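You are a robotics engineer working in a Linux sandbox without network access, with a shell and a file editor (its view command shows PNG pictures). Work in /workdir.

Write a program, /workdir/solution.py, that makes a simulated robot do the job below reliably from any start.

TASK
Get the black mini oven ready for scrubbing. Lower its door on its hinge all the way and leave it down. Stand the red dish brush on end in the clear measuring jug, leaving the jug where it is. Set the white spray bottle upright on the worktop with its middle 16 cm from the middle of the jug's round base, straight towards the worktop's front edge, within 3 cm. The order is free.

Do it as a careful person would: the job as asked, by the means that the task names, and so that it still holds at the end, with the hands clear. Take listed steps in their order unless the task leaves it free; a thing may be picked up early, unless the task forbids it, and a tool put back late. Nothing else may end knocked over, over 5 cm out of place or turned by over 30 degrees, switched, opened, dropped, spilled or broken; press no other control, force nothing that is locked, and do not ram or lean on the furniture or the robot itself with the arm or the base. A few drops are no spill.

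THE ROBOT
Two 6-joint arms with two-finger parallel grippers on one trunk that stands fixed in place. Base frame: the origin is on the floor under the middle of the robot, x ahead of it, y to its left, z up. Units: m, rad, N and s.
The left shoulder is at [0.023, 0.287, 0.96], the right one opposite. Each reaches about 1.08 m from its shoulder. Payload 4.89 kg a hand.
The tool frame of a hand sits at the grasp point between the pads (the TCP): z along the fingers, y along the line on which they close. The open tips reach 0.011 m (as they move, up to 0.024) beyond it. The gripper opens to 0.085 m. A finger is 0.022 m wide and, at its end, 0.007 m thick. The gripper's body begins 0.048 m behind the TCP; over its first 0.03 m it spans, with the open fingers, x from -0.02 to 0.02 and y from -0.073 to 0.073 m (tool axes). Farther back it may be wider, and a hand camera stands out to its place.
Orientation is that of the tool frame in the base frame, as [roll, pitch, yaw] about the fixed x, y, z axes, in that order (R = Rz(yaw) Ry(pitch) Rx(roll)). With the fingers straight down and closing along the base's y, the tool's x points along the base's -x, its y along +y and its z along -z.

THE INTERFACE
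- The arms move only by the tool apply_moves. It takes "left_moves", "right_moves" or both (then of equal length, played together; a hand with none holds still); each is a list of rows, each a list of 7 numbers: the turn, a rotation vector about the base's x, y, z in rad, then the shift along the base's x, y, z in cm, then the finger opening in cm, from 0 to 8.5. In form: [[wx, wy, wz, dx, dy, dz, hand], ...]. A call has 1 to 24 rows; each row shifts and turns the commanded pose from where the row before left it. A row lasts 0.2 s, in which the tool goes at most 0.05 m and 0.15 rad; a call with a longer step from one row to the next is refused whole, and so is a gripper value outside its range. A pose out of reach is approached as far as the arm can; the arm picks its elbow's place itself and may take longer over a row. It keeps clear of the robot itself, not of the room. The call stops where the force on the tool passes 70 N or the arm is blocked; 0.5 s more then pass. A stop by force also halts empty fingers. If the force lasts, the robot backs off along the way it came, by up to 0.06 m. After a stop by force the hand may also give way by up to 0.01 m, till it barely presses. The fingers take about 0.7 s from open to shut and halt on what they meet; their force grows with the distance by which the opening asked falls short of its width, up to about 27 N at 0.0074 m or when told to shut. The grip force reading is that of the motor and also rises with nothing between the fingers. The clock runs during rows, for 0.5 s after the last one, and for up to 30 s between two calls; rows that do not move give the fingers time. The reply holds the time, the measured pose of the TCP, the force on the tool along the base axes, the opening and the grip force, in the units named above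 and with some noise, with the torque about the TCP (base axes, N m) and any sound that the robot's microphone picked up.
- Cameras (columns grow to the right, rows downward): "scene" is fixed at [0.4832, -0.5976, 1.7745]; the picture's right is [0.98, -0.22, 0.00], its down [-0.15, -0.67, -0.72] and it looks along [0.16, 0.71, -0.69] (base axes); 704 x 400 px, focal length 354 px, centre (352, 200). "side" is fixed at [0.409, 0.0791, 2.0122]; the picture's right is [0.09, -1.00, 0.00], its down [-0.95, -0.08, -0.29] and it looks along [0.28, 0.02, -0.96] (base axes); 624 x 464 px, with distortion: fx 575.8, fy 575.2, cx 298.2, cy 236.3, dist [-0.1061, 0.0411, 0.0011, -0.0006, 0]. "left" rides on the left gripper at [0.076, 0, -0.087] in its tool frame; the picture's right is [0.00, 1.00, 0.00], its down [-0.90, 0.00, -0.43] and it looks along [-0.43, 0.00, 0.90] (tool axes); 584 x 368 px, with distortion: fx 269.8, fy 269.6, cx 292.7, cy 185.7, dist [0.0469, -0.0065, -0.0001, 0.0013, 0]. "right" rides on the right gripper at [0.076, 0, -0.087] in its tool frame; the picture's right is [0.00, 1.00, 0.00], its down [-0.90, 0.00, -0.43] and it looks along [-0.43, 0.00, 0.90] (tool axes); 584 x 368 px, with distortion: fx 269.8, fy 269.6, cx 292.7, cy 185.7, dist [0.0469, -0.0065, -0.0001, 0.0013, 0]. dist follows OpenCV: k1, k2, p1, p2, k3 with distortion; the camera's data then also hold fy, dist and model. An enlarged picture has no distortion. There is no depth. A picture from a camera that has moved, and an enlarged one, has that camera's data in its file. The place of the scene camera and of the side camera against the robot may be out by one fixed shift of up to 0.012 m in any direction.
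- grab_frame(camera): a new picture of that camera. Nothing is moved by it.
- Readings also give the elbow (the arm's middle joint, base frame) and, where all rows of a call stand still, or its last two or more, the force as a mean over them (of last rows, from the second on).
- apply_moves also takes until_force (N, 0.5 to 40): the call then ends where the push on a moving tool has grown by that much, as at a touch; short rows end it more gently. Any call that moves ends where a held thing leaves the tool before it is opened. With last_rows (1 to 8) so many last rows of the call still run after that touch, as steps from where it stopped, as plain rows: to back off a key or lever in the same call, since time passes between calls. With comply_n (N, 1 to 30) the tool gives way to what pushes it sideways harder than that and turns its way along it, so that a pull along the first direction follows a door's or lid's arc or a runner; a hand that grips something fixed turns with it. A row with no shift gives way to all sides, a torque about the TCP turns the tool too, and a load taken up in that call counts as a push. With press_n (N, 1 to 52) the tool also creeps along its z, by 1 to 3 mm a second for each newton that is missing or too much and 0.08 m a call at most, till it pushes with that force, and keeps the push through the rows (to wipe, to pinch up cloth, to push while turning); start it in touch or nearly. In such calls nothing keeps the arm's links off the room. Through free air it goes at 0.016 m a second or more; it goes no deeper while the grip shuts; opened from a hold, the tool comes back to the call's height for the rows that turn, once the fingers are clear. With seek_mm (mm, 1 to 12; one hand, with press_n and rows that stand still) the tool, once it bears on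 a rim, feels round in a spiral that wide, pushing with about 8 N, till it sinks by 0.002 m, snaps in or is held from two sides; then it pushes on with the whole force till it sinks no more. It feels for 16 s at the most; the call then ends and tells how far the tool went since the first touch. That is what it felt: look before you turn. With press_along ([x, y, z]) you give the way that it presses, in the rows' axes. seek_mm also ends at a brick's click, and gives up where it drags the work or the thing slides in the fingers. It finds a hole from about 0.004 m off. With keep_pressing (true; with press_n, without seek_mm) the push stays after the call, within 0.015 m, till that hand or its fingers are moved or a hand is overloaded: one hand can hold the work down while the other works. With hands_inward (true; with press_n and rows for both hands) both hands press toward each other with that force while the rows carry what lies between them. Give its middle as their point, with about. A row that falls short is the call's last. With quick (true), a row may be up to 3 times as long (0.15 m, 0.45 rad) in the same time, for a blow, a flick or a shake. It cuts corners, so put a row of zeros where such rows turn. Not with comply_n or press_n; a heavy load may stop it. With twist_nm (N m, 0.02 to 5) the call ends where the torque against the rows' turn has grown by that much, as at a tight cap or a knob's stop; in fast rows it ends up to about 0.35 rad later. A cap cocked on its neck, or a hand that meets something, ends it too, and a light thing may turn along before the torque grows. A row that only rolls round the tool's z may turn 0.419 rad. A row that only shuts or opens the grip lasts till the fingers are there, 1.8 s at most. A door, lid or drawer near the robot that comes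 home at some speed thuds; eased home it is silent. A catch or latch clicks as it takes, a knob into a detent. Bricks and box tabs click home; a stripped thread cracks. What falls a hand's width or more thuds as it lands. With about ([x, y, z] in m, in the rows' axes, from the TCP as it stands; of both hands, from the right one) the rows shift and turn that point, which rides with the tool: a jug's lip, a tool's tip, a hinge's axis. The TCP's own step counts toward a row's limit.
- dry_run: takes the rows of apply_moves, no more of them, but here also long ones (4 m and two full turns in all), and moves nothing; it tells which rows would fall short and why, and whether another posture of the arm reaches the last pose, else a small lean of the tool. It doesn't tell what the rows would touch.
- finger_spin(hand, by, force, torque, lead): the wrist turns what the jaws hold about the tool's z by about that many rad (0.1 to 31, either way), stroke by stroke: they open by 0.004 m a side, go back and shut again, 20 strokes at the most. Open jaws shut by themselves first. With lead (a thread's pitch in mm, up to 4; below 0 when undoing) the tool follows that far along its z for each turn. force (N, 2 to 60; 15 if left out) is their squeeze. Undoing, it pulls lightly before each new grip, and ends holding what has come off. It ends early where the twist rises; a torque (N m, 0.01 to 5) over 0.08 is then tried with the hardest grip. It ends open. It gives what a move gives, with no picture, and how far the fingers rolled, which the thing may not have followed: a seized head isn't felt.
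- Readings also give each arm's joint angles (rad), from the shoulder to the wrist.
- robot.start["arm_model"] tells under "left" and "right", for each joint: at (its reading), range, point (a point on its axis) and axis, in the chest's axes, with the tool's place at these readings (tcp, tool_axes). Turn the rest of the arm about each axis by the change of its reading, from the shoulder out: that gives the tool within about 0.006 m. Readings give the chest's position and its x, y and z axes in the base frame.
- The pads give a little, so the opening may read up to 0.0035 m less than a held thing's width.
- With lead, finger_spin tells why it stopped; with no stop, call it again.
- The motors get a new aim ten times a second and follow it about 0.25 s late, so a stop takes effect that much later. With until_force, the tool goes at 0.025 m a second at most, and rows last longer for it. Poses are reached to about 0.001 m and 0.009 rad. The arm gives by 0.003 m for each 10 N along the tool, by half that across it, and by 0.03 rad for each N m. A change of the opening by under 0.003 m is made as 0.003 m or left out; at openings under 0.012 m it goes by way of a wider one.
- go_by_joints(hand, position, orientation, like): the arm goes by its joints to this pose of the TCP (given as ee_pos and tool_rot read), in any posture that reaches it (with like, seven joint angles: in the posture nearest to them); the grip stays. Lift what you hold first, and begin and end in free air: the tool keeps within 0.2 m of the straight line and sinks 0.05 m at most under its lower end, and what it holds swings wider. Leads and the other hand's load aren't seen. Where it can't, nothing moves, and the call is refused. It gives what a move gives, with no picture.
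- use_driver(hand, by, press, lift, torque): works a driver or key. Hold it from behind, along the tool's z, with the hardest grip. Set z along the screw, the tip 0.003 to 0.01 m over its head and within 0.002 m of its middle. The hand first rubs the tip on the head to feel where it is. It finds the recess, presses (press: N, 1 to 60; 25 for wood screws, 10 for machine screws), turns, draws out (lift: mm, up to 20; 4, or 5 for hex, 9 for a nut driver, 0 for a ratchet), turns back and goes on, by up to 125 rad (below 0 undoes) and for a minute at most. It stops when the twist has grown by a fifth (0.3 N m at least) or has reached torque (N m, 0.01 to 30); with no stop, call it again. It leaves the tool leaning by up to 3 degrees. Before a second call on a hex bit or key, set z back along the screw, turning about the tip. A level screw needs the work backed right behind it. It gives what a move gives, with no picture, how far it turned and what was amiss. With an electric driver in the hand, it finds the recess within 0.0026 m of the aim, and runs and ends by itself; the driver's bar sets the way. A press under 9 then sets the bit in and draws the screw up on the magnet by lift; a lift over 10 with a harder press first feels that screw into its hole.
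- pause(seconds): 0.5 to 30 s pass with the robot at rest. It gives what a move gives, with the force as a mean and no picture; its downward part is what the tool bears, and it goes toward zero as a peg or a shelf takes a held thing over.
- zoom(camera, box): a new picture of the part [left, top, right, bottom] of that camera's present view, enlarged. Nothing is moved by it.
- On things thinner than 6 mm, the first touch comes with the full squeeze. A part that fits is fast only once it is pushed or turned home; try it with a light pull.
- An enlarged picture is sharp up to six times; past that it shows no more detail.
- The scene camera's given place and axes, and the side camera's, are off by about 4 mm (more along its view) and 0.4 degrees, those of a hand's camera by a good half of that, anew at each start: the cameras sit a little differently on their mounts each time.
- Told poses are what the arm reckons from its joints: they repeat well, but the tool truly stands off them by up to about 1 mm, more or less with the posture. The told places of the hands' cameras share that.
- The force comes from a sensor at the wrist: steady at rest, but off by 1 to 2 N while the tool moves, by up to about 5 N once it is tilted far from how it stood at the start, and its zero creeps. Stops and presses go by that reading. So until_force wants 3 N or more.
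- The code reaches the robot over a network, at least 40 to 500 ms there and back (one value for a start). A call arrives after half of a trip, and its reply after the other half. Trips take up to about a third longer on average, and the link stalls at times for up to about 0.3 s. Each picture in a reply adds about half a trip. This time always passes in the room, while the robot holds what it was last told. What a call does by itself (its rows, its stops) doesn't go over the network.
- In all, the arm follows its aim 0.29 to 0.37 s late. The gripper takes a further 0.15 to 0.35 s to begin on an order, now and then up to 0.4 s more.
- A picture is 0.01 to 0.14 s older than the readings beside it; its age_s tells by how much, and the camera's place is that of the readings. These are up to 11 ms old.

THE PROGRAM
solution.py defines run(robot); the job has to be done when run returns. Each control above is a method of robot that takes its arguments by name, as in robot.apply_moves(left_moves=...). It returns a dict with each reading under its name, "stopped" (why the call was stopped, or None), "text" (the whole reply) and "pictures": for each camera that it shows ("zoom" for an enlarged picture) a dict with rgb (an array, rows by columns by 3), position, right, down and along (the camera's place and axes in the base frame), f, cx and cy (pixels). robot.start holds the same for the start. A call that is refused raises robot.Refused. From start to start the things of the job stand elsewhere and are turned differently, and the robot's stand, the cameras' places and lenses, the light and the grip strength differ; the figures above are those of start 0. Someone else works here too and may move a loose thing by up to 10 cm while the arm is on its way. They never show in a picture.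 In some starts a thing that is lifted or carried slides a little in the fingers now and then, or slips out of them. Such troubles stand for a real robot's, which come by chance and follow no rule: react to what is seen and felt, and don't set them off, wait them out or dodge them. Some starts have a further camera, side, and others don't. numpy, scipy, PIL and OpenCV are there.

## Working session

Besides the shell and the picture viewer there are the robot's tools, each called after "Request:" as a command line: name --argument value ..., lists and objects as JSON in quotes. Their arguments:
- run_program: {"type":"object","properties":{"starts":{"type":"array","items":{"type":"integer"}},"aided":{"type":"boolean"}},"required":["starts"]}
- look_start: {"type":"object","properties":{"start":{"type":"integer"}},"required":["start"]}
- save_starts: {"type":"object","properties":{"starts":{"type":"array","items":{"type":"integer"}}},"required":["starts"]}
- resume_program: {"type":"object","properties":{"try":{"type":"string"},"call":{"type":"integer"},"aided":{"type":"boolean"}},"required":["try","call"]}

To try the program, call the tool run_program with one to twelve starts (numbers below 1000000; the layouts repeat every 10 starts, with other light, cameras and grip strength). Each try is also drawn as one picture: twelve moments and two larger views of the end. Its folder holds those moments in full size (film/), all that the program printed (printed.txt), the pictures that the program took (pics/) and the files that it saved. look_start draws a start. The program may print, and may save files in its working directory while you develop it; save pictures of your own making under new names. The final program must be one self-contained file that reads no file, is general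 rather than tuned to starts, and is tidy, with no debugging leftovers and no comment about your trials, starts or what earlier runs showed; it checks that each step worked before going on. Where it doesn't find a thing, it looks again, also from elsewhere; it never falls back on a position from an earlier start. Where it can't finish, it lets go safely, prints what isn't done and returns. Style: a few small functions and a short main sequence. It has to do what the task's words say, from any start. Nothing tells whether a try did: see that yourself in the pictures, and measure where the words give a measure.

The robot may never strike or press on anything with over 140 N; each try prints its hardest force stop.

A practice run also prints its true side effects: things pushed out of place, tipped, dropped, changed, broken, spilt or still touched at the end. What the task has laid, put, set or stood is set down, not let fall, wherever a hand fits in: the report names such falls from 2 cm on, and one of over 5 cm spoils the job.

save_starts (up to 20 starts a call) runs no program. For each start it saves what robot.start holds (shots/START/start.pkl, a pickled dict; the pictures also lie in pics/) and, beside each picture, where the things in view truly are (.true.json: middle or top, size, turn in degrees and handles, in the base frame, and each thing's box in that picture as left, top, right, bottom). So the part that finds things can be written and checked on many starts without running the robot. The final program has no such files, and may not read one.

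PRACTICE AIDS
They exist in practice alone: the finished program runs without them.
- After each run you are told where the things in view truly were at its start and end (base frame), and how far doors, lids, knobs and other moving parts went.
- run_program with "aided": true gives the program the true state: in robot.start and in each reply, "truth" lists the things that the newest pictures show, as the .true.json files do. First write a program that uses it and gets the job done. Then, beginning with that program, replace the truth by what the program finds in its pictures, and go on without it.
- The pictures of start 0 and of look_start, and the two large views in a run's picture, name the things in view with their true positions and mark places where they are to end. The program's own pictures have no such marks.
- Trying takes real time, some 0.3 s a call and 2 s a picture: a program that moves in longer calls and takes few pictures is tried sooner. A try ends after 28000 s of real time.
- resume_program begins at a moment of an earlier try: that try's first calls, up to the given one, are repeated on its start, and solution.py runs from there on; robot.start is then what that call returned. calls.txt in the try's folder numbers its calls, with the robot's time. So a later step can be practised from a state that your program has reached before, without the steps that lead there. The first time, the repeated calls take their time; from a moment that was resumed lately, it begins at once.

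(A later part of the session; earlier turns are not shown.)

```bash
cd /workdir && cat build.sh && wc -l src/*.py && cat src/a_base.py src/b_plan.py
```

```text
#!/bin/sh
cd /workdir/src
case $1 in
 dev) cat a_base.py b_plan.py c_vision.py d_steps.py e_look.py f_job.py dbg.py rec.py > ../solution.py;;
 final) cat a_base.py b_plan.py c_vision.py d_steps.py e_look.py f_job.py | grep -v '^ *log(' > ../solution.py;;
esac
python3 -c "import ast;ast.parse(open('/workdir/solution.py').read())"
  177 src/a_base.py
   76 src/aided.py
  240 src/b_plan.py
  252 src/c_vision.py
  187 src/d_steps.py
    9 src/dbg.py
  151 src/e_look.py
   20 src/exp.py
  220 src/f_job.py
   22 src/rec.py
   61 src/stub.py
 1415 total
"""Get the mini oven ready: brush into the jug, bottle in front of the jug, oven door down.

Things are found by matching their shapes against the pictures. Moves are planned against a
model of the kitchen and both arms. Poses are 4 x 4 matrices in the robot's base frame.
"""
from itertools import product

import cv2
import numpy as np
from scipy.spatial.transform import Rotation

X, Y, Z = np.eye(3)
WORKTOP = 0.91


class Trouble(Exception):
    """A step did not work out."""


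# ---------------------------------------------------------------- poses

def shift(offset):
    offset = np.asarray(offset, float)
    pose = np.tile(np.eye(4), offset.shape[:-1] + (1, 1))
    pose[..., :3, 3] = offset
    return pose


def spin(rotvec):
    rotvec = np.asarray(rotvec, float)
    pose = np.tile(np.eye(4), rotvec.shape[:-1] + (1, 1))
    matrices = Rotation.from_rotvec(rotvec.reshape(-1, 3)).as_matrix()
    pose[..., :3, :3] = matrices.reshape(rotvec.shape + (3,))
    return pose


def turn(axis, degrees):
    return spin(np.radians(degrees)[..., None] * axis)


def about(point, change):
    return shift(point) @ change @ shift(-np.asarray(point))


def place(pose):
    return pose[..., :3, 3]


def carry(pose, points):
    """Points given in the frame of a pose, in the base frame."""
    return np.asarray(points) @ np.swapaxes(pose[..., :3, :3], -1, -2) + place(pose)[..., None, :]


def norm(vectors):
    return np.sqrt((vectors * vectors).sum(-1))


def unit(vectors):
    return vectors / (norm(vectors)[..., None] + 1e-12)


def difference(start, end):
    """The turn, as a rotation vector, and the shift from one pose to another."""
    matrices = end[..., :3, :3] @ np.swapaxes(start[..., :3, :3], -1, -2)
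    rotvec = Rotation.from_matrix(matrices.reshape(-1, 3, 3)).as_rotvec()
    return rotvec.reshape(matrices.shape[:-1]), place(end) - place(start)


def between(start, end, shares):
    """Poses at these shares of the straight way; they form the last axis before the matrix."""
    rotvec, step = difference(start, end)
    shares = np.asarray(shares)[..., None]
    poses = spin(shares * rotvec[..., None, :]) @ start[..., None, :, :]
    poses[..., :3, 3] = place(start)[..., None, :] + shares * step[..., None, :]
    return poses


def pointing(heading, dip, roll=0.0):
    """Fingers along a compass heading, dipping below the level, with the camera underneath."""
    return turn(Z, heading) @ turn(Y, 90.0 + dip) @ turn(Z, roll)


def backed(pose, distance):
    return pose @ shift([0, 0, -distance])


def withdrawn(pose, distance):
    """Backed off on the level."""
    return shift(-distance * unit(pose[..., :3, 2] * [1, 1, 0])) @ pose


def raised(pose, height):
    return shift([0, 0, height]) @ pose


def apart(start, end, lever=0.15):
    """How far two poses differ, with the turn counted at the end of a lever."""
    rotvec, step = difference(start, end)
    return norm(step) + lever * norm(rotvec)


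def heading_of(pose):
    return np.degrees(np.arctan2(pose[1, 0], pose[0, 0]))


def grid(*axes):
    """All combinations of the values, one column for each axis."""
    return np.array(list(product(*axes)), float).T


# ---------------------------------------------------------------- shapes

def chain(start, end, radius, count):
    """Balls (x, y, z, radius) in a row."""
    centres = np.linspace(start, end, count, axis=-2)
    return np.concatenate([centres, np.full(centres.shape[:-1] + (1,), radius)], -1)


def ring(centre, spread, radius):
    """Six balls in a level circle."""
    return np.array([[*(centre + spread * axis), radius] for axis in turn(Z, np.arange(0, 360, 60))[:, :3, 0]])


def moved(pose, balls):
    centres = carry(pose, balls[:, :3])
    return np.concatenate([centres, np.broadcast_to(balls[:, 3:], centres.shape[:-1] + (1,))], -1)


# The kitchen's frame lies on the floor under the middle of the door's hinge, x towards the wall.
FRONT_EDGE = -0.23
HINGE = np.array([0.0, 0.0, 0.932])
BAR = np.array([-0.044, 0.0425, 1.148])
DOOR_EDGE = np.array([0.014, 0.0425, 1.15])
DOOR_DOWN = 82.7
WORKTOP_BOX = ((FRONT_EDGE, -2, 0), (1, 3, WORKTOP))
OVEN_BOX = ((-0.008, -0.217, 0), (0.33, 0.217, 1.178))
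KITCHEN_BOXES = [
    OVEN_BOX,
    ((-0.03, -0.21, 0.97), (0, -0.155, 1.13)),       # its dials
    ((-0.255, -2, 0), (1, -0.35, 0.87)),             # drawer handles
    ((0.33, -2, 0), (1, 3, 3)),                      # back wall with its socket
    ((-1, -2, 0), (1, -1.01, 3)),                    # end wall
    ((-0.01, -2, 1.465), (1, 3, 3)),                 # wall cupboards with their handles
    ((0.05, -1.01, 0), (0.33, -0.72, 1.02)),         # fruit bowl
    ((-0.16, 0.27, 0), (0.33, 1, 1.03)),             # mortar and dishes
]
DOOR_BOX = ((-0.008, -0.142, 0.932), (0.014, 0.217, 1.174))
BAR_BOX = ((-0.051, -0.08, 1.14), (0, 0.165, 1.156))
STAND_BOXES = [((-0.2, -0.56, 0), (0.18, 0.56, 0.80)), ((-0.07, -0.03, 0), (0.01, 0.03, 1.7))]

# The brush lies along x with its head ahead and its bristles down; the frame is its middle.
BRUSH_SECTIONS = np.array([
    (-0.125, 0, -0.014, 0.002, 0.002), (-0.121, 0, -0.014, 0.009, 0.005), (-0.1, 0, -0.0125, 0.012, 0.008),
    (-0.07, 0, -0.0105, 0.0125, 0.008), (-0.04, 0, -0.0055, 0.012, 0.008), (0, 0, 0.004, 0.009, 0.007),
    (0.04, 0, 0.0115, 0.008, 0.006), (0.075, 0, 0.012, 0.01, 0.006), (0.088, 0, 0.009, 0.019, 0.007),
    (0.1, 0, 0.009, 0.021, 0.007), (0.113, 0, 0.009, 0.017, 0.007), (0.12, 0, 0.009, 0.002, 0.002)])
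BRUSH = np.vstack([chain((-0.117, 0, -0.012), (-0.06, 0, -0.009), 0.008, 4),
                   chain((-0.04, 0, -0.005), (0.04, 0, 0.011), 0.008, 5), [(0.065, 0, 0.012, 0.007)],
                   ring((0.1, 0, 0.008), 0.013, 0.007), ring((0.1, 0, -0.012), 0.017, 0.008)])
BRUSH_HEAD = np.array([0.100, 0, 0.002])

# The bottle's frame is the middle of its base, with the nozzle towards x.
BOTTLE = np.vstack(
    [chain((-0.024, 0, z), (0.024, 0, z), 0.029, 3) for z in (0.029, 0.068, 0.107)]
    + [chain((-0.042, y, 0.01), (0.042, y, 0.01), 0.01, 3) for y in (-0.016, 0.016)]
    + [chain((-0.011, 0, 0.138), (0.011, 0, 0.138), 0.025, 2),
       chain((0, 0, 0.165), (0, 0, 0.22), 0.018, 3),
       chain((-0.026, 0, 0.252), (0.044, 0, 0.254), 0.019, 4),
       [[0.041, 0, 0.21, 0.012]]])
SPRAYER_BOXES = [((-0.041, -0.015, 0.23), (0.059, 0.015, 0.27)), ((0.033, -0.007, 0.198), (0.047, 0.007, 0.24))]
BOTTLE_NECK = np.array([0.0, 0.0, 0.195])
BOTTLE_GOAL = 0.16
BALLS = {"brush": BRUSH, "bottle": BOTTLE}

# The jug's frame is the middle of its base, with the handle towards x.
JUG_HEIGHT, JUG_BASE_RADIUS, JUG_RIM_RADIUS = 0.145, 0.050, 0.060
JUG_HANDLE_BOX = ((-0.072, -0.014, 0.03), (0.104, 0.014, JUG_HEIGHT))


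# ---------------------------------------------------------------- the arms and the room

UPPER_ARM, FOREARM, WRIST_OFFSET, WRIST_LINK, TOOL_LENGTH = 0.425, 0.392, 0.134, 0.100, 0.242
CARRY_HEIGHTS = {"brush": 0.04, "bottle": 0.018}
FALL_COSTS = {"brush": 12, "bottle": 60}


def gripper_balls(opening):
    half = opening / 2
    tip = 0.023 - 0.012 * (opening / 0.085) ** 3
    elbow = 0.053 + 0.16 * opening
    finger = np.array([
        [0.005, half + 0.005, tip - 0.006, 0.006], [0.004, half + 0.007, tip - 0.021, 0.007],
        [0.004, half + 0.018, tip - 0.050, 0.012], [0.0, half / 2 + 0.012 + elbow / 2, tip - 0.072, 0.013],
        [0.0, elbow, tip - 0.094, 0.013]])
    mirrored = [finger * [x, y, 1, 1] for x, y in product((1, -1), repeat=2)]
    body = [[0, -0.018, -0.072, 0.026], [0, 0.018, -0.072, 0.026], [-0.042, 0, -0.102, 0.024],
            [0.082, 0, -0.100, 0.022], [0.05, 0, -0.118, 0.012]]
    return np.unique(np.vstack(mirrored + [body, chain((0, 0, -0.125), (0, 0, -0.265), 0.044, 5)]) + 0.0, axis=0)


def wrist_axes(base, poses):
    """The wrist's place, the level direction of the arm's plane, and the direction of the wrist link."""
    wrist = place(poses) - TOOL_LENGTH * poses[..., :3, 2]
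    out = wrist - base
    radius = np.maximum(norm(out[..., :2]), WRIST_OFFSET)
    heading = np.arctan2(out[..., 1], out[..., 0]) + np.sign(base[1]) * np.arcsin(WRIST_OFFSET / radius)
    ahead = np.cos(heading)[..., None] * X + np.sin(heading)[..., None] * Y
    return wrist, ahead, np.cross(poses[..., :3, 2], np.cross(Z, ahead))


def wrist_roll(base, poses):
    link = wrist_axes(base, poses)[2]
    return np.arctan2((link * poses[..., :3, 1]).sum(-1), -(link * poses[..., :3, 0]).sum(-1))


def arm_balls(base, poses):
    """Balls round the upper arm and round the rest of the arm, and whether the poses are in reach."""
    wrist, ahead, link = wrist_axes(base, poses)
    bend, link = norm(link), unit(link)
    knee = wrist - WRIST_LINK * link
    far, high = ((knee - base) * ahead).sum(-1), knee[..., 2] - base[2]
    span = np.hypot(far, high)
    cosine = (UPPER_ARM ** 2 + span ** 2 - FOREARM ** 2) / (2 * UPPER_ARM * span)
    lift = np.arctan2(high, far) + np.arccos(np.clip(cosine, -1, 1))
    elbow = base + UPPER_ARM * (np.cos(lift)[..., None] * ahead + np.sin(lift)[..., None] * Z)
    pitch = (np.arctan2(far - UPPER_ARM * np.cos(lift), high - UPPER_ARM * np.sin(lift)) % (2 * np.pi)
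             + np.arctan2(link[..., 2], (link * ahead).sum(-1)))
    reached = ((span > 0.19) & (span < 0.802) & (bend > 0.28) & (pitch > -0.3) & (pitch < 4.65)
               & (abs(wrist_roll(base, poses)) < 3.01))
    aside = np.sign(base[1]) * np.cross(ahead, Z)
    foot = np.broadcast_to(base, aside.shape)
    upper = [chain(foot + 0.14 * aside, elbow + 0.14 * aside, 0.064, 7), chain(foot, foot - 0.08 * Z, 0.07, 2)]
    lower = [chain(elbow, knee - 0.127 * aside, 0.055, 7), chain(knee - 0.15 * aside, knee - 0.06 * aside, 0.046, 2),
             chain(knee - 0.025 * link, knee + 0.04 * link, 0.046, 2)]
    return np.concatenate(upper, -2), np.concatenate(lower, -2), reached


def ball_gap(balls, others):
    """The least gap between two sets of balls."""
    a, b = balls[..., :3], others[..., :3]
    squares = (a * a).sum(-1)[..., None] + (b * b).sum(-1)[..., None, :] - 2 * a @ np.swapaxes(b, -1, -2)
    return (np.sqrt(abs(squares)) - balls[..., 3:] - others[..., None, :, 3]).min((-1, -2))


def box_gap(balls, frame, boxes):
    """The least gap between balls and boxes that are given by two corners in a frame."""
    local = np.moveaxis((balls[..., :3] - place(frame)) @ frame[:3, :3], -1, 0).astype(np.float32, order="C")
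    gap = np.inf
    for low, high in boxes:
        x, y, z = (np.maximum(lo - axis, axis - hi) for lo, hi, axis in zip(low, high, local))
        outside = np.sqrt(np.maximum(x, 0) ** 2 + np.maximum(y, 0) ** 2 + np.maximum(z, 0) ** 2)
        gap = np.minimum(gap, outside + np.minimum(np.maximum(np.maximum(x, y), z), 0))
    return (gap - balls[..., 3]).min(-1)


def jug_gap(balls, jug):
    """The least gap to the jug's wall and handle; only the top of its hollow counts as free."""
    beside = norm(balls[..., :2] - place(jug)[:2]) - JUG_RIM_RADIUS
    above = balls[..., 2] - WORKTOP - JUG_HEIGHT
    wall = np.hypot(beside, above.clip(0))
    body = np.where(beside < 0, np.minimum(wall, np.maximum(beside, above + 0.04)), wall)
    return np.minimum((body - balls[..., 3]).min(-1), box_gap(balls, jug, [JUG_HANDLE_BOX]))


def door_pose(kitchen, angle):
    return kitchen @ about(HINGE, turn(Y, -np.asarray(angle, float)))


class Room:
    """What is known of the kitchen: its pose, the angle of the door and the poses of the things."""

    def __init__(self):
        self.kitchen = None
        self.door = 0.0
        self.things = {}

    def gap(self, balls, ignore=()):
        gap = box_gap(balls, self.kitchen, KITCHEN_BOXES + [WORKTOP_BOX] * ("worktop" not in ignore))
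        if "door" not in ignore:
            gap = np.minimum(gap, box_gap(balls, door_pose(self.kitchen, self.door), [DOOR_BOX, BAR_BOX]))
        for name, pose in self.things.items():
            if name not in ignore:
                found = jug_gap(balls, pose) if name == "jug" else ball_gap(balls, moved(pose, BALLS[name]))
                gap = np.minimum(gap, found)
        return gap

    def local(self, points):
        return (points - place(self.kitchen)) @ self.kitchen[:3, :3]

    def point(self, *local):
        return carry(self.kitchen, [local])[0]


class Hand:
    """One arm: its readings, its straight moves, and routes that keep clear of everything."""

    def __init__(self, robot, side, room):
        self.robot, self.side, self.room = robot, side, room
        self.base = np.add(robot.start["chest position"], robot.start["arm_model"][side]["point"][0])
        self.other = None
        self.opening = 0.085
        self.held = None     # the name of the thing in the hand
        self.grip = None     # its pose in the tool's frame
        self.note(robot.start)

    def note(self, reply):
        rotvec = Rotation.from_euler("xyz", reply[f"{self.side}_tool_rot"]).as_rotvec()
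        self.pose = shift(reply[f"{self.side}_ee_pos"]) @ spin(rotvec)
        self.gap = reply[f"{self.side}_finger_gap"]
        self.force = np.array(reply[f"{self.side}_ft_force"])
        return reply

    def play(self, rows, **options):
        reply = self.note(self.robot.apply_moves(**{f"{self.side}_moves": rows}, **options))
        log("move", self.side, place(self.pose), "gap", self.gap, "F", self.force, str(reply["stopped"])[:110], sounds(reply))
        return reply["stopped"]

    def move(self, *poses, step=0.04, **options):
        """Go straight through these poses. Returns why the arm stopped early, or None."""
        rows = []
        for last, pose in zip((self.pose, *poses), poses):
            rotvec, offset = difference(last, pose)
            count = int(np.ceil(max(norm(offset) / step, norm(rotvec) / min(0.14, 5 * step), 1e-6)))
            rows += [[*(rotvec / count).tolist(), *(100 * offset / count).tolist(), 100 * self.opening]] * count
        for first in range(0, len(rows), 24):
            stopped = self.play(rows[first:first + 24], **options)
            if stopped:
                return stopped
        return None

    def reach(self, *poses, **options):
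        """Go straight through these poses, which must work."""
        stopped = self.move(*poses, **options)
        if stopped or apart(self.pose, poses[-1]) > 0.015:
            raise Trouble(f"the {self.side} arm did not get there: {stopped or 'out of reach'}")

    def fingers(self, opening):
        self.opening = opening
        self.play([[0] * 6 + [100 * opening]] * 3)

    def balls(self):
        upper, lower, _ = arm_balls(self.base, self.pose)
        return np.vstack([upper, lower, moved(self.pose, gripper_balls(self.gap))])

    def clearance(self, poses, opening, ignore=()):
        """How far the arm stays from everything in these poses; negative where out of reach."""
        upper, lower, reached = arm_balls(self.base, poses)
        gripper = gripper_balls(opening)
        hand = moved(poses, gripper)
        outer = np.concatenate([lower, hand], -2)
        whole = np.concatenate([upper, outer], -2)
        palm = np.concatenate([lower, hand[..., gripper[:, 3] > 0.015, :]], -2)
        gap = np.minimum.reduce([
            self.room.gap(whole, ignore), box_gap(palm, self.room.kitchen, [WORKTOP_BOX]),
            ball_gap(whole, self.other.balls()) - 0.02, box_gap(outer, np.eye(4), STAND_BOXES) - 0.01,
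            ball_gap(hand, upper) - 0.01, ball_gap(hand[..., gripper[:, 3] < 0.03, :], lower[..., :7, :])])
        return np.where(reached, gap, np.minimum(gap, 0) - 0.05)

    def risks(self, poses):
        """The clearance of arm and load in these poses, and a cost for where a load would fall."""
        gaps = self.clearance(poses, max(self.opening, self.gap))
        if not self.held:
            return gaps, 0.0
        load = moved(poses @ self.grip, BALLS[self.held])
        height = (load[..., 2] - load[..., 3]).min(-1) - WORKTOP
        inward = self.room.local(load[..., :3].mean(-2))[..., 0] - FRONT_EDGE
        gaps = np.minimum.reduce([gaps, 0.08 * height / CARRY_HEIGHTS[self.held] - 0.03,
                                  self.room.gap(load, ("worktop",)), ball_gap(load, self.other.balls()) - 0.02])
        return gaps, FALL_COSTS[self.held] * (height - CARRY_HEIGHTS[self.held]).clip(0) + 60 * (0.1 - inward).clip(0)

    def judge(self, ways):
        """The cost and the least clearance of ways that are given by their corner poses."""
        poses = between(ways[:, :-1], ways[:, 1:], np.linspace(0, 1, 16))
        gaps, costs = self.risks(poses)
        for end, gap in ((ways[0, 0], gaps[0, 0, 0]), (ways[0, -1], gaps[0, -1, -1])):
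            gaps = gaps + max(0.012 - gap, 0) * (2 - norm(place(poses) - place(end)) / 0.03).clip(0, 1)
        costs = costs + 1 + 8 * ((0.04 - gaps).clip(0) / 0.03) ** 2
        least = gaps.min((1, 2))
        return (apart(ways[:, :-1], ways[:, 1:]) * costs.mean(-1)).sum(-1) + 100 * (0.01 - least).clip(0), least

    def detours(self, goal):
        """Ways to start a search from: straight, over the top, round the front or a side, rolled either way."""
        offsets = [(0, 0, 0), (0, 0, 0.1), (0, 0, 0.2), (-0.12, 0, 0), (-0.12, 0, 0.14), (0, -0.12, 0.03)]
        if self.held == "bottle":
            offsets += [(0, y, 0) for y in (0.04, 0.08, 0.12, 0.16, -0.2)]
        rolls = (0,) if self.held else (0, -65, 65)
        return np.array([[self.pose, *between(self.pose, goal, [1 / 3, 2 / 3]), goal]] + [
            [self.pose, shift(first) @ self.pose @ turn(Z, roll), shift(second) @ goal @ turn(Z, -roll), goal]
            for first, second, roll in product(offsets, offsets, rolls)])

    def route(self, goal):
        """Corner poses of a short way to the goal that keeps clear and carries a load low."""
        ways = self.detours(goal)
        if self.judge(ways[:1])[1][0] > (0.035 if apart(self.pose, goal) > 0.05 else 0.008):
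            return [goal]
        random = np.random.default_rng(0)
        twist = [0, 0, 0.8] if self.held == "bottle" else [0.4, 0.4, 0.7]
        costs, gaps = self.judge(ways)
        for scale in (1, 1, 0.6, 0.6, 0.4, 0.3, 0.2, 0.1) * 3:
            best = costs.argsort()[:8]
            tries = ways[best[random.integers(8, size=64) * (random.random(64) < 0.6)]]
            noise = scale * random.normal(size=(2, 64, 2, 3)) * random.random((2, 64, 2, 1))
            tries[:, 1:3, :3, :3] = spin(noise[0] * twist)[..., :3, :3] @ tries[:, 1:3, :3, :3]
            tries[:, 1:3, :3, 3] += noise[1] * [0.13, 0.13, 0.09]
            ways, costs, gaps = (np.concatenate([old[best], new]) for old, new in
                                 zip((ways, costs, gaps), (tries, *self.judge(tries))))
            if scale == 0.1 and gaps[costs.argmin()] > 0.009:
                break
        log("route", self.side, "gap", gaps[costs.argmin()], "cost", costs.min(), place(ways[costs.argmin()]).ravel())
        if gaps[costs.argmin()] < 0.005:
            raise Trouble(f"there is no clear way for the {self.side} arm")
        return list(ways[costs.argmin(), 1:])

    def travel(self, goal):
        """Go to a pose by a clear route."""
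        for corner in self.route(goal):
            self.reach(corner)
```

```bash
cd /workdir && cat src/d_steps.py src/e_look.py
```

```text
# ---------------------------------------------------------------- choosing grips and goals

BRUSH_OPENING, BOTTLE_OPENING, BAR_OPENING, LOOSE_ON_BAR = 0.05, 0.046, 0.04, 0.018
RELEASE_OPENINGS = {"brush": 0.085, "bottle": 0.06}
APPROACH = 0.09


def choose(gaps, dislike, enough=0.03):
    """Of choices with these clearances, the number of the best one, or None if all are too tight."""
    pick = (np.minimum(gaps, enough) - dislike - (gaps < 0.005)).argmax()
    return pick if gaps[pick] >= 0.005 else None


def in_jug(room, brush, depth=0.0):
    """Whether the brush stands head down in the jug, at least so far under the rim."""
    if "jug" not in room.things:
        return False
    head = carry(brush, [BRUSH_HEAD])[0] - place(room.things["jug"])
    return norm(head[:2]) < JUG_BASE_RADIUS and head[2] < JUG_HEIGHT - depth and brush[2, 0] < -0.6


def lift_height(room, name):
    """How far a thing has to be lifted to hang free."""
    return JUG_HEIGHT + 0.03 if name == "brush" and in_jug(room, room.things[name]) else CARRY_HEIGHTS[name]


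def grip_gaps(hand, name, grips, opening):
    """The room for closing in on a thing with these tool poses, and for lifting it."""
    poses = [backed(grips, distance) for distance in (0, 0.03, 0.06, APPROACH)]
    poses += [raised(grips, share * lift_height(hand.room, name)) for share in (0.5, 1)]
    return hand.clearance(np.stack(poses, 1), opening, (name, "worktop")).min(-1)


def brush_grips(brush, spots, tilts, leans, rolls):
    """Tool poses across the brush's handle, kept off the worktop, and how far they stop short of it."""
    heights = np.interp(spots, BRUSH_SECTIONS[:, 0], BRUSH_SECTIONS[:, 2])
    along = turn(Z, heading_of(brush)) @ spin(np.arcsin(-brush[2, 0]) * Y)
    grips = (shift(carry(brush, spots[:, None] * X + heights[:, None] * Z)) @ along
             @ turn(X, leans) @ pointing(180, 90 + tilts, rolls))
    tips = carry(grips, grid((-0.011, 0.011), (-0.022, 0.022), [0.023]).T)
    short = (WORKTOP + 0.0015 - tips[..., 2].min(-1)).clip(0) / (-grips[:, 2, 2]).clip(0.1)
    return grips @ shift(-short[:, None] * Z), short


def insertions(room, grip):
    """Poses of the brush, held so, over the jug and on its floor, leaning away from the bottle; and their dislike."""
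    jug = place(room.things["jug"])
    bottle_side = np.sign(room.local(place(room.things.get("bottle", room.kitchen)))[1] - room.local(jug)[1])
    headings, leans = grid(range(-60, 76, 15), (0, -35, 35))
    axes = turn(Z, heading_of(room.kitchen) - 90 * bottle_side + leans)[:, :3, 1]
    roll = np.degrees(np.arctan2(grip[2, 1], -grip[2, 2]))
    upright = turn(Z, headings + 180) @ turn(Y, 90) @ turn(X, -roll) @ shift(-BRUSH_HEAD)
    floors = shift(jug + 0.029 * Z) @ turn(axes, 10) @ upright
    return np.stack([raised(floors, JUG_HEIGHT + 0.025), floors], 1), 4e-5 * (abs(headings - 10) + abs(leans))


def insertion_gaps(hand, grip):
    """Tool poses, clearances and dislikes of the ways into the jug with the brush held so."""
    ways, dislike = insertions(hand.room, grip)
    tools = ways @ np.linalg.inv(grip)
    poses = np.concatenate([tools, backed(tools[:, 1:], 0.07)], 1)
    gaps = [hand.clearance(poses, opening, ("brush",)) for opening in (0.025, RELEASE_OPENINGS["brush"])]
    return tools, np.min(gaps, (0, 2)), dislike


def plan_insertion(hand):
    tools, gaps, dislike = insertion_gaps(hand, hand.grip)
    pick = choose(gaps, dislike + 0.02 * apart(hand.pose, tools[:, 0]).clip(0, 0.12), 0.015)
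    log("insertion", pick, gaps.max())
    if pick is None:
        raise Trouble("there is no room to put the brush in the jug")
    return tools[pick]


def plan_brush_grip(hand):
    """A tool pose that takes the brush deep between the pads, and whether it can go into the jug when held so."""
    brush = hand.room.things["brush"]
    sides = (0, -12, 12, -24, 24) if abs(brush[2, 0]) < 0.3 else range(-180, 180, 20)
    spots, tilts, leans, rolls = grid((-0.08, -0.06, -0.047, -0.02, 0, 0.025), (-25, -8, 10, 24, 40), sides, (0, 180))
    grips, short = brush_grips(brush, spots, tilts, leans, rolls)
    gaps = grip_gaps(hand, "brush", grips, BRUSH_OPENING)
    dislike = 4 * (short - 0.01).clip(0) + 0.045 * abs(grips[:, 2, 1]) + 3e-4 * abs(tilts - 20) + 4e-5 * rolls
    in_jug_gaps = np.zeros(len(grips))
    for i in np.flatnonzero((gaps > 0.005) & (spots < -0.04) & (tilts > 0) & (short < 0.02)):
        in_jug_gaps[i] = min(insertion_gaps(hand, np.linalg.inv(grips[i]) @ brush)[1].max(), 0.015)
    fit = in_jug_gaps > 0.01
    pick = choose(gaps, dislike - in_jug_gaps - 0.1 * fit + 0.1 * abs(spots) * ~fit)
    if pick is None:
        raise Trouble("there is no room to take the brush")
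    log("brush grip", hand.side, spots[pick], tilts[pick], leans[pick], rolls[pick], gaps[pick], in_jug_gaps[pick], short[pick])
    return grips[pick], fit[pick]


def plan_bottle_grip(hand):
    """A tool pose for taking the bottle by its neck, past the sprayer; None if there is no room."""
    bottle = hand.room.things["bottle"]
    standing = bottle[2, 2] > 0.9
    headings, dips, rolls = grid(range(0, 360, 5), (10, 15, 20, 25) if standing else (-20, -10, 0, 10, 20), (0, 180))
    grips = backed(bottle @ shift(BOTTLE_NECK) @ pointing(headings, dips, rolls), 0.007)
    poses = np.stack([backed(grips, distance) for distance in (0, 0.015, 0.03, 0.06)], 1)
    balls = moved(poses, gripper_balls(BOTTLE_OPENING))
    sprayer = box_gap(balls, bottle, SPRAYER_BOXES).min(-1)
    usable = (sprayer > 0) & (box_gap(balls, hand.room.kitchen, [WORKTOP_BOX]).min(-1) > 0.002)
    gaps = np.where(usable, grip_gaps(hand, "bottle", grips, BOTTLE_OPENING), -1)
    aside = np.degrees(abs(np.arctan2(grips[:, 1, 2], grips[:, 0, 2]) - 0.35)) if standing else 400 * abs(grips[:, 2, 1])
    pick = choose(gaps, 3 * (0.006 - sprayer).clip(0) + 5e-5 * aside + 1e-4 * abs(dips - 20) + 4e-5 * rolls)
    log("bottle grip", *((headings[pick], dips[pick], rolls[pick], gaps[pick], sprayer[pick]) if pick is not None else ()))
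    return None if pick is None else grips[pick]


def bottle_goal(room):
    return place(room.things["jug"]) - BOTTLE_GOAL * room.kitchen[:3, 0]


def retreat(name, tools, distance=APPROACH):
    """Tool poses after letting go: level from under the bottle's sprayer, else straight back."""
    return withdrawn(tools, distance) if name == "bottle" else backed(tools, distance)


def plan_setting_down(hand, poses, dislike=0.0):
    """Of these resting poses for the held thing, the tool poses over and at the best one."""
    tools = poses @ np.linalg.inv(hand.grip)
    way = np.stack([raised(tools, CARRY_HEIGHTS[hand.held]), tools, retreat(hand.held, tools)], 1)
    gaps = np.minimum(hand.clearance(way, 0.06, ("worktop",)).min(-1),
                      hand.room.gap(moved(poses, BALLS[hand.held]), ("worktop",)))
    rolled = abs(wrist_roll(hand.base, tools) - wrist_roll(hand.base, hand.pose)) > 3
    pick = choose(gaps, dislike + 0.03 * apart(hand.pose, way[:, 0]) + 0.05 * rolled)
    if pick is None:
        raise Trouble(f"there is no room to set the {hand.held} down")
    log("set down", place(poses[pick]), heading_of(poses[pick]), gaps[pick])
    return way[pick]


def plan_bottle_place(hand):
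    turns = heading_of(hand.pose @ hand.grip) + np.arange(-180, 180, 10.0)
    return plan_setting_down(hand, shift(bottle_goal(hand.room)) @ turn(Z, turns))


def plan_free_place(hand):
    """Tool poses for putting the held thing down on a roomy spot of the worktop."""
    room = hand.room
    xs, ys, turns = grid(np.arange(-0.14, 0.2, 0.05), np.arange(-0.8, -0.2, 0.05), range(0, 360, 30))
    poses = settled(hand.held, room.kitchen @ shift(np.stack([xs, ys, 0 * xs], -1)) @ turn(Z, turns) @ resting(hand))
    balls = moved(poses, BALLS[hand.held])
    spare = np.minimum(room.gap(balls, ("worktop",)), room.local(balls[..., :3])[..., 0].min(-1) - FRONT_EDGE + 0.03)
    return plan_setting_down(hand, poses, (0.09 - spare).clip(0))


def resting(hand):
    """The way of resting for the held thing: the bottle upright, the brush level under the hand."""
    if hand.held == "bottle":
        return np.eye(4)
    return turn(X, -np.degrees(np.arctan2(hand.grip[2, 1], -hand.grip[2, 2])))


def door_poses(kitchen, angles, along, skew, roll):
    """Tool poses with the door's bar between the fingertips; the hand levels out as the door sinks."""
    bars = carry(door_pose(np.eye(4), angles), [BAR + along * Y])[..., 0, :]
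    dips = np.interp(angles, (0, 75), (42, 13))
    return backed(kitchen @ shift(bars) @ turn(Y, dips) @ turn(Z, skew) @ pointing(0, 0, roll), 0.008)


def pressing_poses(kitchen, along, skew, roll):
    """Tool poses with the fingertips over the free edge of the lowered door, and just under it."""
    edge = carry(door_pose(np.eye(4), DOOR_DOWN), [DOOR_EDGE + along * Y])[0]
    tool = backed(kitchen @ shift(edge) @ turn(Y, 30) @ turn(Z, skew) @ pointing(0, 0, roll), 0.02)
    return np.array([raised(tool, 0.08), tool])


def plan_door(hands):
    """The hand that lowers the door best, and where along the bar, how skewed and how rolled."""
    room = hands[0].room
    choices = grid((0, -0.035, 0.035, -0.07, 0.07), range(-40, 41, 10), (90, -90)).T
    angles = np.linspace(room.door, 78, 9)
    arcs = np.array([door_poses(room.kitchen, angles, *choice) for choice in choices])
    presses = np.array([pressing_poses(room.kitchen, *choice) for choice in choices])
    in_door = moved(np.linalg.inv(door_pose(room.kitchen, angles)) @ arcs, gripper_balls(0.02))
    poses = np.concatenate([arcs, presses, backed(arcs[:, :1], APPROACH), withdrawn(arcs[:, -1:], 0.04)], 1)
    gaps = np.array([hand.clearance(poses, 0.02, ("door", "worktop")).min(-1) for hand in hands])
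    gaps = np.minimum(gaps, box_gap(in_door, np.eye(4), [DOOR_BOX]).min(-1) + 0.02).ravel()
    pick = choose(gaps, np.tile(0.05 * abs(choices[:, 0]) + 4e-4 * abs(choices[:, 1]), len(hands)), 0.02)
    if pick is None:
        raise Trouble("there is no room to lower the door")
    log("door plan", hands[pick // len(choices)].side, choices[pick % len(choices)], gaps[pick])
    return hands[pick // len(choices)], choices[pick % len(choices)]


# ---------------------------------------------------------------- looking

CAMERA, CAMERA_TILT = np.array([0.076, 0, -0.087]), 25.5

# A post is a place for a hand's camera and a point to look at, both in the kitchen's frame.
OVEN_POST = (-0.33, 0.04, 1.36), (0.0, 0.04, 1.08)
SIDE_POST = (-0.36, 0.50, 1.33), (-0.05, 0.04, 1.03)
WATCH_POST = (-0.36, -0.02, 1.36), (0.0, -0.45, 1.05)
HIGH_POST = (-0.24, -0.02, 1.47), (0.05, -0.45, 1.0)
SEARCH_POSTS = [((-0.29, -0.34, 1.37), (0.03, -0.38, 0.97)), ((-0.29, -0.64, 1.37), (0.03, -0.48, 0.97)),
                ((-0.16, -0.45, 1.33), (0.18, -0.45, 0.95)), ((-0.33, -0.22, 1.37), (-0.1, -0.1, 0.91)),
                ((-0.25, -0.55, 1.37), (0.0, -0.75, 0.91))]


def viewpoints(eyes, target):
    """Tool poses that put the hand's camera at these places, looking at the target."""
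    rays = unit(target - eyes)
    headings, dips = np.degrees([np.arctan2(rays[:, 1], rays[:, 0]), np.arcsin(-rays[:, 2])])
    return shift(eyes) @ pointing(headings, dips + CAMERA_TILT) @ shift(-CAMERA)


def go_to_post(hand, post):
    """Bring the hand's camera as near to a post as there is room for."""
    eye, target = carry(hand.room.kitchen, post)
    offsets = grid((0.04, 0, -0.04, -0.08, -0.14), (0, -0.06, 0.06, -0.12, 0.12), (0.05, 0, -0.04, -0.08, -0.12)).T
    poses = viewpoints(eye + offsets, target)
    pick = choose(hand.clearance(poses, 0.085), 0.05 * norm(offsets), 0.04)
    log("post", hand.side, post[0], None if pick is None else offsets[pick])
    if pick is None:
        raise Trouble("there is no room to look")
    if apart(hand.pose, poses[pick]) > 0.01:
        hand.travel(poses[pick])
    if hand.opening < 0.085:
        hand.fingers(0.085)


def snap(hand):
    """A picture from the hand's camera."""
    data = hand.robot.grab_frame(camera=hand.side)["pictures"][hand.side]
    balls = gripper_balls(hand.gap)
    fingers = moved(hand.pose, balls[balls[:, 3] < 0.015] * [1, 1, 1, 1.25])
    return Picture(data, hand.room.kitchen, np.vstack([fingers, hand.other.balls()]))


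def look_from(hand, post):
    """A list with the picture from a post; it is empty if the hand cannot get there."""
    try:
        go_to_post(hand, post)
    except Trouble as trouble:
        log("NO VIEW", trouble)
        return []
    return [snap(hand)]


def find_kitchen(right):
    """Find the oven, which fixes the kitchen's frame, first from afar and then from in front of it."""
    room, left = right.room, right.other
    for y, dip in ((0.36, 62), (0.22, 55), (0.5, 68)):
        left.reach(shift([0.36, y, 1.3]) @ pointing(0, dip))
        right.reach(shift([0.36, y - 0.48, 1.3]) @ pointing(0, dip))
        pictures = [snap(left), snap(right)]
        room.kitchen = search_oven(pictures)
        if room.kitchen is not None:
            go_to_post(right, SEARCH_POSTS[0])
            closer = search_oven(pictures + look_from(left, OVEN_POST))
            room.kitchen = room.kitchen if closer is None else closer
            return
    raise Trouble("the oven is not to be seen")


def locate(pictures, room, name):
    """Search the pictures for a thing and note its pose; returns whether it was seen."""
    pose = search_jug(pictures, room) if name == "jug" else search_thing(pictures, room, name)
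    if pose is not None:
        room.things[name] = pose
    return pose is not None


def survey(right):
    """Find the loose things afresh, from more and more posts while one is missing."""
    room, missing = right.room, ["bottle", "brush", "jug"]
    pictures = look_from(right, SEARCH_POSTS[0]) + look_from(right.other, WATCH_POST)
    for post in SEARCH_POSTS[1:]:
        pictures += look_from(right, post)
        missing = [name for name in missing if len(pictures) < 2 or not locate(pictures, room, name)]
        if not missing:
            break
    room.things = {name: pose for name, pose in room.things.items() if name not in missing}


def look_at_door(left):
    """Note how far the door is down."""
    for post in (SIDE_POST, OVEN_POST):
        pictures = look_from(left, post)
        angle = search_door(pictures, left.room) if pictures else None
        if angle is not None:
            left.room.door = angle
            return
    raise Trouble("the oven's door is not to be seen")


def has_moved(pictures, room, name):
    """Whether a coloured thing that should show in its place is seen elsewhere; notes its new pose."""
    last = room.things[name]
    _, found, covered = fit_thing(pictures, room, name, last, last, (0.01, 0.01, 0.01, 0.002, 0.002, 0.002))
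    log("  still", name, found / covered, covered)
    doubtful = covered > 0.004 and found < 0.2 * covered
    return doubtful and locate(pictures, room, name) and apart(last, room.things[name], 0.05) > 0.012


def has_slid(pictures, hand):
    """Whether the held thing clearly sits otherwise between the pads than it did; notes the new grip."""
    arguments = pictures, hand.room, hand.held, hand.pose @ hand.grip, hand.pose
    as_before = fit_thing(*arguments, (0.01, 0.005, 0.005, 0.001, 0.002, 0.001))[1]
    pose, found, covered = fit_thing(*arguments, (0.08, 0.12, 0.02, 0.008, 0.0015, 0.008))
    slid = found > 1.16 * max(as_before, 0.2 * covered)
    log("  held", hand.held, slid, "share", as_before / covered, found / covered, "at", place(pose), np.degrees(np.arccos(pose[2, 2].clip(-1, 1))))
    if slid:
        hand.grip = np.linalg.inv(hand.pose) @ pose
    return slid


def anything_shifted(hand):
    """Look with both hands whether the load has slid or a coloured thing was moved."""
    if hand.held and hand.gap < 0.006:
        raise Trouble(f"the {hand.held} slipped out")
    pictures = [snap(hand.other), snap(hand)]
    in_sight = [name for name in SKINS if name in hand.room.things and hand.held != "bottle"]
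    shifts = [has_moved(pictures, hand.room, name) for name in in_sight]
    return (hand.held and has_slid(pictures, hand)) or any(shifts)


def jug_has_moved(left):
    """Whether the watching hand sees the jug elsewhere; in doubt it also looks from higher up."""
    room, last = left.room, left.room.things["jug"]
    pictures = [snap(left)]
    nearby = shift(grid((-0.004, 0, 0.004), (-0.004, 0, 0.004), [0]).T) @ last
    log("  jug still", jug_match(pictures, nearby).max())
    if jug_match(pictures, nearby).max() > 0.6:
        return False
    pictures += look_from(left, HIGH_POST)
    go_to_post(left, WATCH_POST)
    jug = search_jug(pictures, room)
    if jug is None or norm(place(jug) - place(last)) < 0.015:
        return False
    if "brush" in room.things and in_jug(room, room.things["brush"]):
        room.things["brush"] = shift(place(jug) - place(last)) @ room.things["brush"]
    room.things["jug"] = jug
    return True
```

```bash
cd /workdir && cat src/f_job.py src/dbg.py src/rec.py
```

```text
# ---------------------------------------------------------------- handling things

def walk(hand, goal):
    """Follow a clear route in short legs, looking after each; returns whether nothing came between."""
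    care = {"until_force": 5} if hand.held == "bottle" else {}
    for corner in hand.route(goal):
        legs = int(apart(hand.pose, corner, 0.12) / 0.16) + 1
        for pose in between(hand.pose, corner, np.arange(1, legs + 1) / legs):
            stopped = hand.move(pose, step=0.025, **care)
            if anything_shifted(hand) or stopped or apart(hand.pose, pose) > 0.015:
                return False
    return True


def close_in(hand, name, tool):
    """Go the last stretch to a thing, correcting the aim from close by."""
    room = hand.room
    for distance in (0.04, 0):
        last = room.things[name]
        pose, found, covered = fit_resting([snap(hand.other), snap(hand)], room, name, last)
        log("  near", name, found / covered, covered, place(pose), heading_of(pose), "change", apart(pose, last, 0.05))
        aim = pose @ np.linalg.inv(last) @ tool
        if found < 0.2 * covered or apart(aim, tool, 0.02) > 0.025:
            raise Trouble(f"the {name} is no longer where it was")
        tool = aim if rests_as_usual(pose) else shift((place(aim) - place(tool)) * [1, 1, 0]) @ tool
        room.things[name] = pose
        hand.reach(backed(tool, distance), step=0.012, until_force=6)


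def take(hand, name, tool, opening, widths):
    """Grip a thing with this pose of the tool and lift it free."""
    hand.opening = opening
    if not walk(hand, backed(tool, APPROACH)):
        raise Trouble(f"something changed on the way to the {name}")
    start = hand.pose
    try:
        close_in(hand, name, tool)
        hand.fingers(0)
        if not widths[0] < hand.gap < widths[1]:
            raise Trouble(f"the fingers missed the {name}")
    except Trouble:
        hand.fingers(opening)
        hand.move(start, step=0.012, until_force=6)
        raise
    above = raised(hand.pose, lift_height(hand.room, name))
    hand.held, hand.grip = name, np.linalg.inv(hand.pose) @ hand.room.things.pop(name)
    hand.move(above, step=0.006)


def bring(hand, plan):
    """Carry the held thing to the first pose of a plan, planning anew when something shifts."""
    anything_shifted(hand)
    for _ in range(10):
        if "jug" in hand.room.things:
            jug_has_moved(hand.other)
        way = plan(hand)
        if apart(hand.pose, way[0]) < 0.012:
            return way
        walk(hand, way[0])
    raise Trouble(f"the {hand.held} does not stay put in the fingers")


def lower(hand, tool):
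    """Go down until the held thing is borne, which should be at about this pose of the tool."""
    touched = hand.move(tool, raised(tool, -0.02), step=0.004, until_force=4)
    log("floor", place(hand.pose) - place(tool))
    if not touched or hand.gap < 0.006 or apart(hand.pose, tool) > 0.02:
        raise Trouble(f"the {hand.held} did not come to rest where it should")


def release(hand):
    """Open the fingers and draw them away without dragging the thing along."""
    name = hand.held
    hand.room.things[name], hand.held = hand.pose @ hand.grip, None
    hand.fingers(RELEASE_OPENINGS[name])
    hand.reach(retreat(name, hand.pose, 0.07), step=0.01, until_force=4)


def set_down(hand, plan):
    lower(hand, bring(hand, plan)[1])
    release(hand)


def attempt(step, hand, *arguments):
    """Do a step; if it does not work out, say so and go on."""
    try:
        step(hand, *arguments)
    except (Trouble, hand.robot.Refused) as trouble:
        log("TROUBLE", trouble)
        print(f"{step.__name__}: {trouble}")


def let_go(hand):
    """Put down what is still in the hand: on a free spot, else right where it is."""
    stays = hand.held == "brush" and in_jug(hand.room, hand.pose @ hand.grip, 0.07)
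    if hand.held and hand.gap > 0.006 and not stays:
        attempt(set_down, hand, plan_free_place)
    if hand.held and hand.gap > 0.006:
        hand.move(raised(hand.pose, -0.3), step=0.004, until_force=3)
    if hand.held:
        release(hand)


# ---------------------------------------------------------------- the job

def stand_brush(hand):
    """Put the brush in the jug, or first on a free spot if it cannot be gripped fit for that."""
    tool, fit_for_jug = plan_brush_grip(hand)
    take(hand, "brush", tool, BRUSH_OPENING, (0.012, 0.03))
    set_down(hand, plan_insertion if fit_for_jug else plan_free_place)


def place_bottle(hand):
    """Put the bottle in its place; where the brush leans in the way, stand that anew first."""
    tool = plan_bottle_grip(hand)
    if tool is not None:
        take(hand, "bottle", tool, BOTTLE_OPENING, (0.024, 0.04))
        set_down(hand, plan_bottle_place)
    elif brush_done(hand.room) and norm(place(hand.room.things["brush"]) - place(hand.room.things["bottle"])) < 0.3:
        stand_brush(hand)
    else:
        raise Trouble("there is no room to take the bottle")


def grip_bar(hand, tool):
    """Take the door's bar loosely between the fingertips."""
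    hand.opening = BAR_OPENING
    hand.travel(backed(tool, APPROACH))
    try:
        hand.reach(tool, step=0.01, until_force=6)
        hand.fingers(0)
        if not 0.007 < hand.gap < 0.02:
            raise Trouble("the fingers missed the door's bar")
    except Trouble:
        hand.fingers(BAR_OPENING)
        hand.move(backed(hand.pose, 0.05), step=0.01)
        raise
    hand.fingers(LOOSE_ON_BAR)


def swing_door(hand, choice):
    """Swing the door down by its bar until the fingers are on the worktop, and slip them off."""
    room = hand.room
    arc = door_poses(room.kitchen, np.r_[np.arange(room.door, 72, 3), 72:84], *choice)
    grip_bar(hand, arc[0])
    stopped = hand.move(*arc[:-11], step=0.015)
    if not stopped:
        hand.move(*arc[-11:], step=0.005, until_force=4)
    hand.move(shift(-0.03 * room.kitchen[:3, 0]) @ hand.pose, step=0.002)
    hand.move(withdrawn(hand.pose, 0.015), step=0.01)
    if stopped:
        raise Trouble(f"the door did not follow: {stopped}")
    room.door = 77


def press_door(hand, choice):
    """Ease the door down the last bit with the fingertips, until it is borne."""
    over, under = pressing_poses(hand.room.kitchen, *choice)
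    hand.opening = LOOSE_ON_BAR
    hand.travel(over)
    hand.move(under, step=0.004, until_force=8)
    log("pressed", place(hand.pose) - place(under))
    hand.move(over, step=0.01)


def lower_door(right):
    room, left = right.room, right.other
    look_at_door(left)
    if door_done(room):
        return
    hand, choice = plan_door([left, right])
    if room.door < 72:
        swing_door(hand, choice)
    press_door(hand, choice)
    look_at_door(left)


def brush_done(room):
    return "brush" in room.things and in_jug(room, room.things["brush"], 0.085)


def bottle_done(room):
    if not {"bottle", "jug"} <= room.things.keys():
        return False
    bottle = room.things["bottle"]
    return bottle[2, 2] > 0.99 and norm(place(bottle) - bottle_goal(room)) < 0.018


def door_done(room):
    return room.door > DOOR_DOWN - 1.5


# Each step: the things that it needs, how to tell that it is done, and what to say if it is not.
STEPS = {stand_brush: ({"brush", "jug"}, brush_done, "the brush does not stand in the jug"),
         place_bottle: ({"bottle", "jug"}, bottle_done, "the bottle does not stand in its place"),
         lower_door: (set(), door_done, "the oven's door is not down")}
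TRIES = 10


def run(robot):
    room = Room()
    right, left = Hand(robot, "right", room), Hand(robot, "left", room)
    right.other, left.other = left, right
    tries = dict.fromkeys(STEPS, 0)
    attempt(find_kitchen, right)
    while room.kitchen is not None:
        survey(right)
        due = [step for step, (needs, done, _) in STEPS.items()
               if needs <= room.things.keys() and not done(room) and tries[step] < TRIES]
        log("DUE", [step.__name__ for step in due])
        if not due:
            break
        tries[due[0]] += 1
        attempt(due[0], right)
        attempt(let_go, right)
    for _, done, words in STEPS.values():
        if not done(room):
            print("not done:", words)


import time
np.set_printoptions(precision=3, suppress=True, linewidth=200)
def log(*a):
    with open("log.txt", "a") as f:
        print(*[round(float(x), 4) if isinstance(x, (float, np.floating)) else x for x in a], file=f)
def sounds(reply):
    return [l for l in reply["text"].split("\n") if l.startswith("heard")] or ""

TRUTH = {}
_snap = snap
def snap(hand):
    import pickle, inspect
    robot = hand.robot; real = robot.grab_frame; box = []
    class Tap:
        def grab_frame(self, **k):
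            box.append(real(**k)); return box[0]
    hand.robot = Tap()
    try: picture = _snap(hand)
    finally: hand.robot = robot
    r = box[0]; now = {t["name"]: t for t in r.get("truth", [])}; TRUTH.update(now)
    names = [f.function for f in inspect.stack(0)[1:4]]
    tag = next((n for n in names if n not in ("look_from", "<listcomp>")), "x").replace("_", "")
    c = dict(r["pictures"][hand.side]); c["png"] = cv2.imencode(".png", c.pop("rgb"))[1]
    snap.n = getattr(snap, "n", 0) + 1
    state = {h.side: dict(pose=h.pose, gap=h.gap, held=h.held, grip=h.grip) for h in (hand, hand.other)}
    pickle.dump(dict(cam=c, side=hand.side, tag=tag, truth=dict(TRUTH), fresh=list(now), hands=state, things=dict(hand.room.things), door=hand.room.door, kitchen=hand.room.kitchen), open(f"d{snap.n:03d}_{hand.side}_{tag}.pkl", "wb"))
    T = TRUTH
    if T and hand.side == "right": log("  truth", snap.n, [(n[:9], T[n].get("centre", T[n].get("top")), T[n].get("yaw"), T[n].get("tilt")) for n in ("dish brush", "jug", "spray bottle") if n in T], T.get("mini oven door", {}).get("now"), T.get("mini oven door", {}).get("pivot"))
    return picture
```

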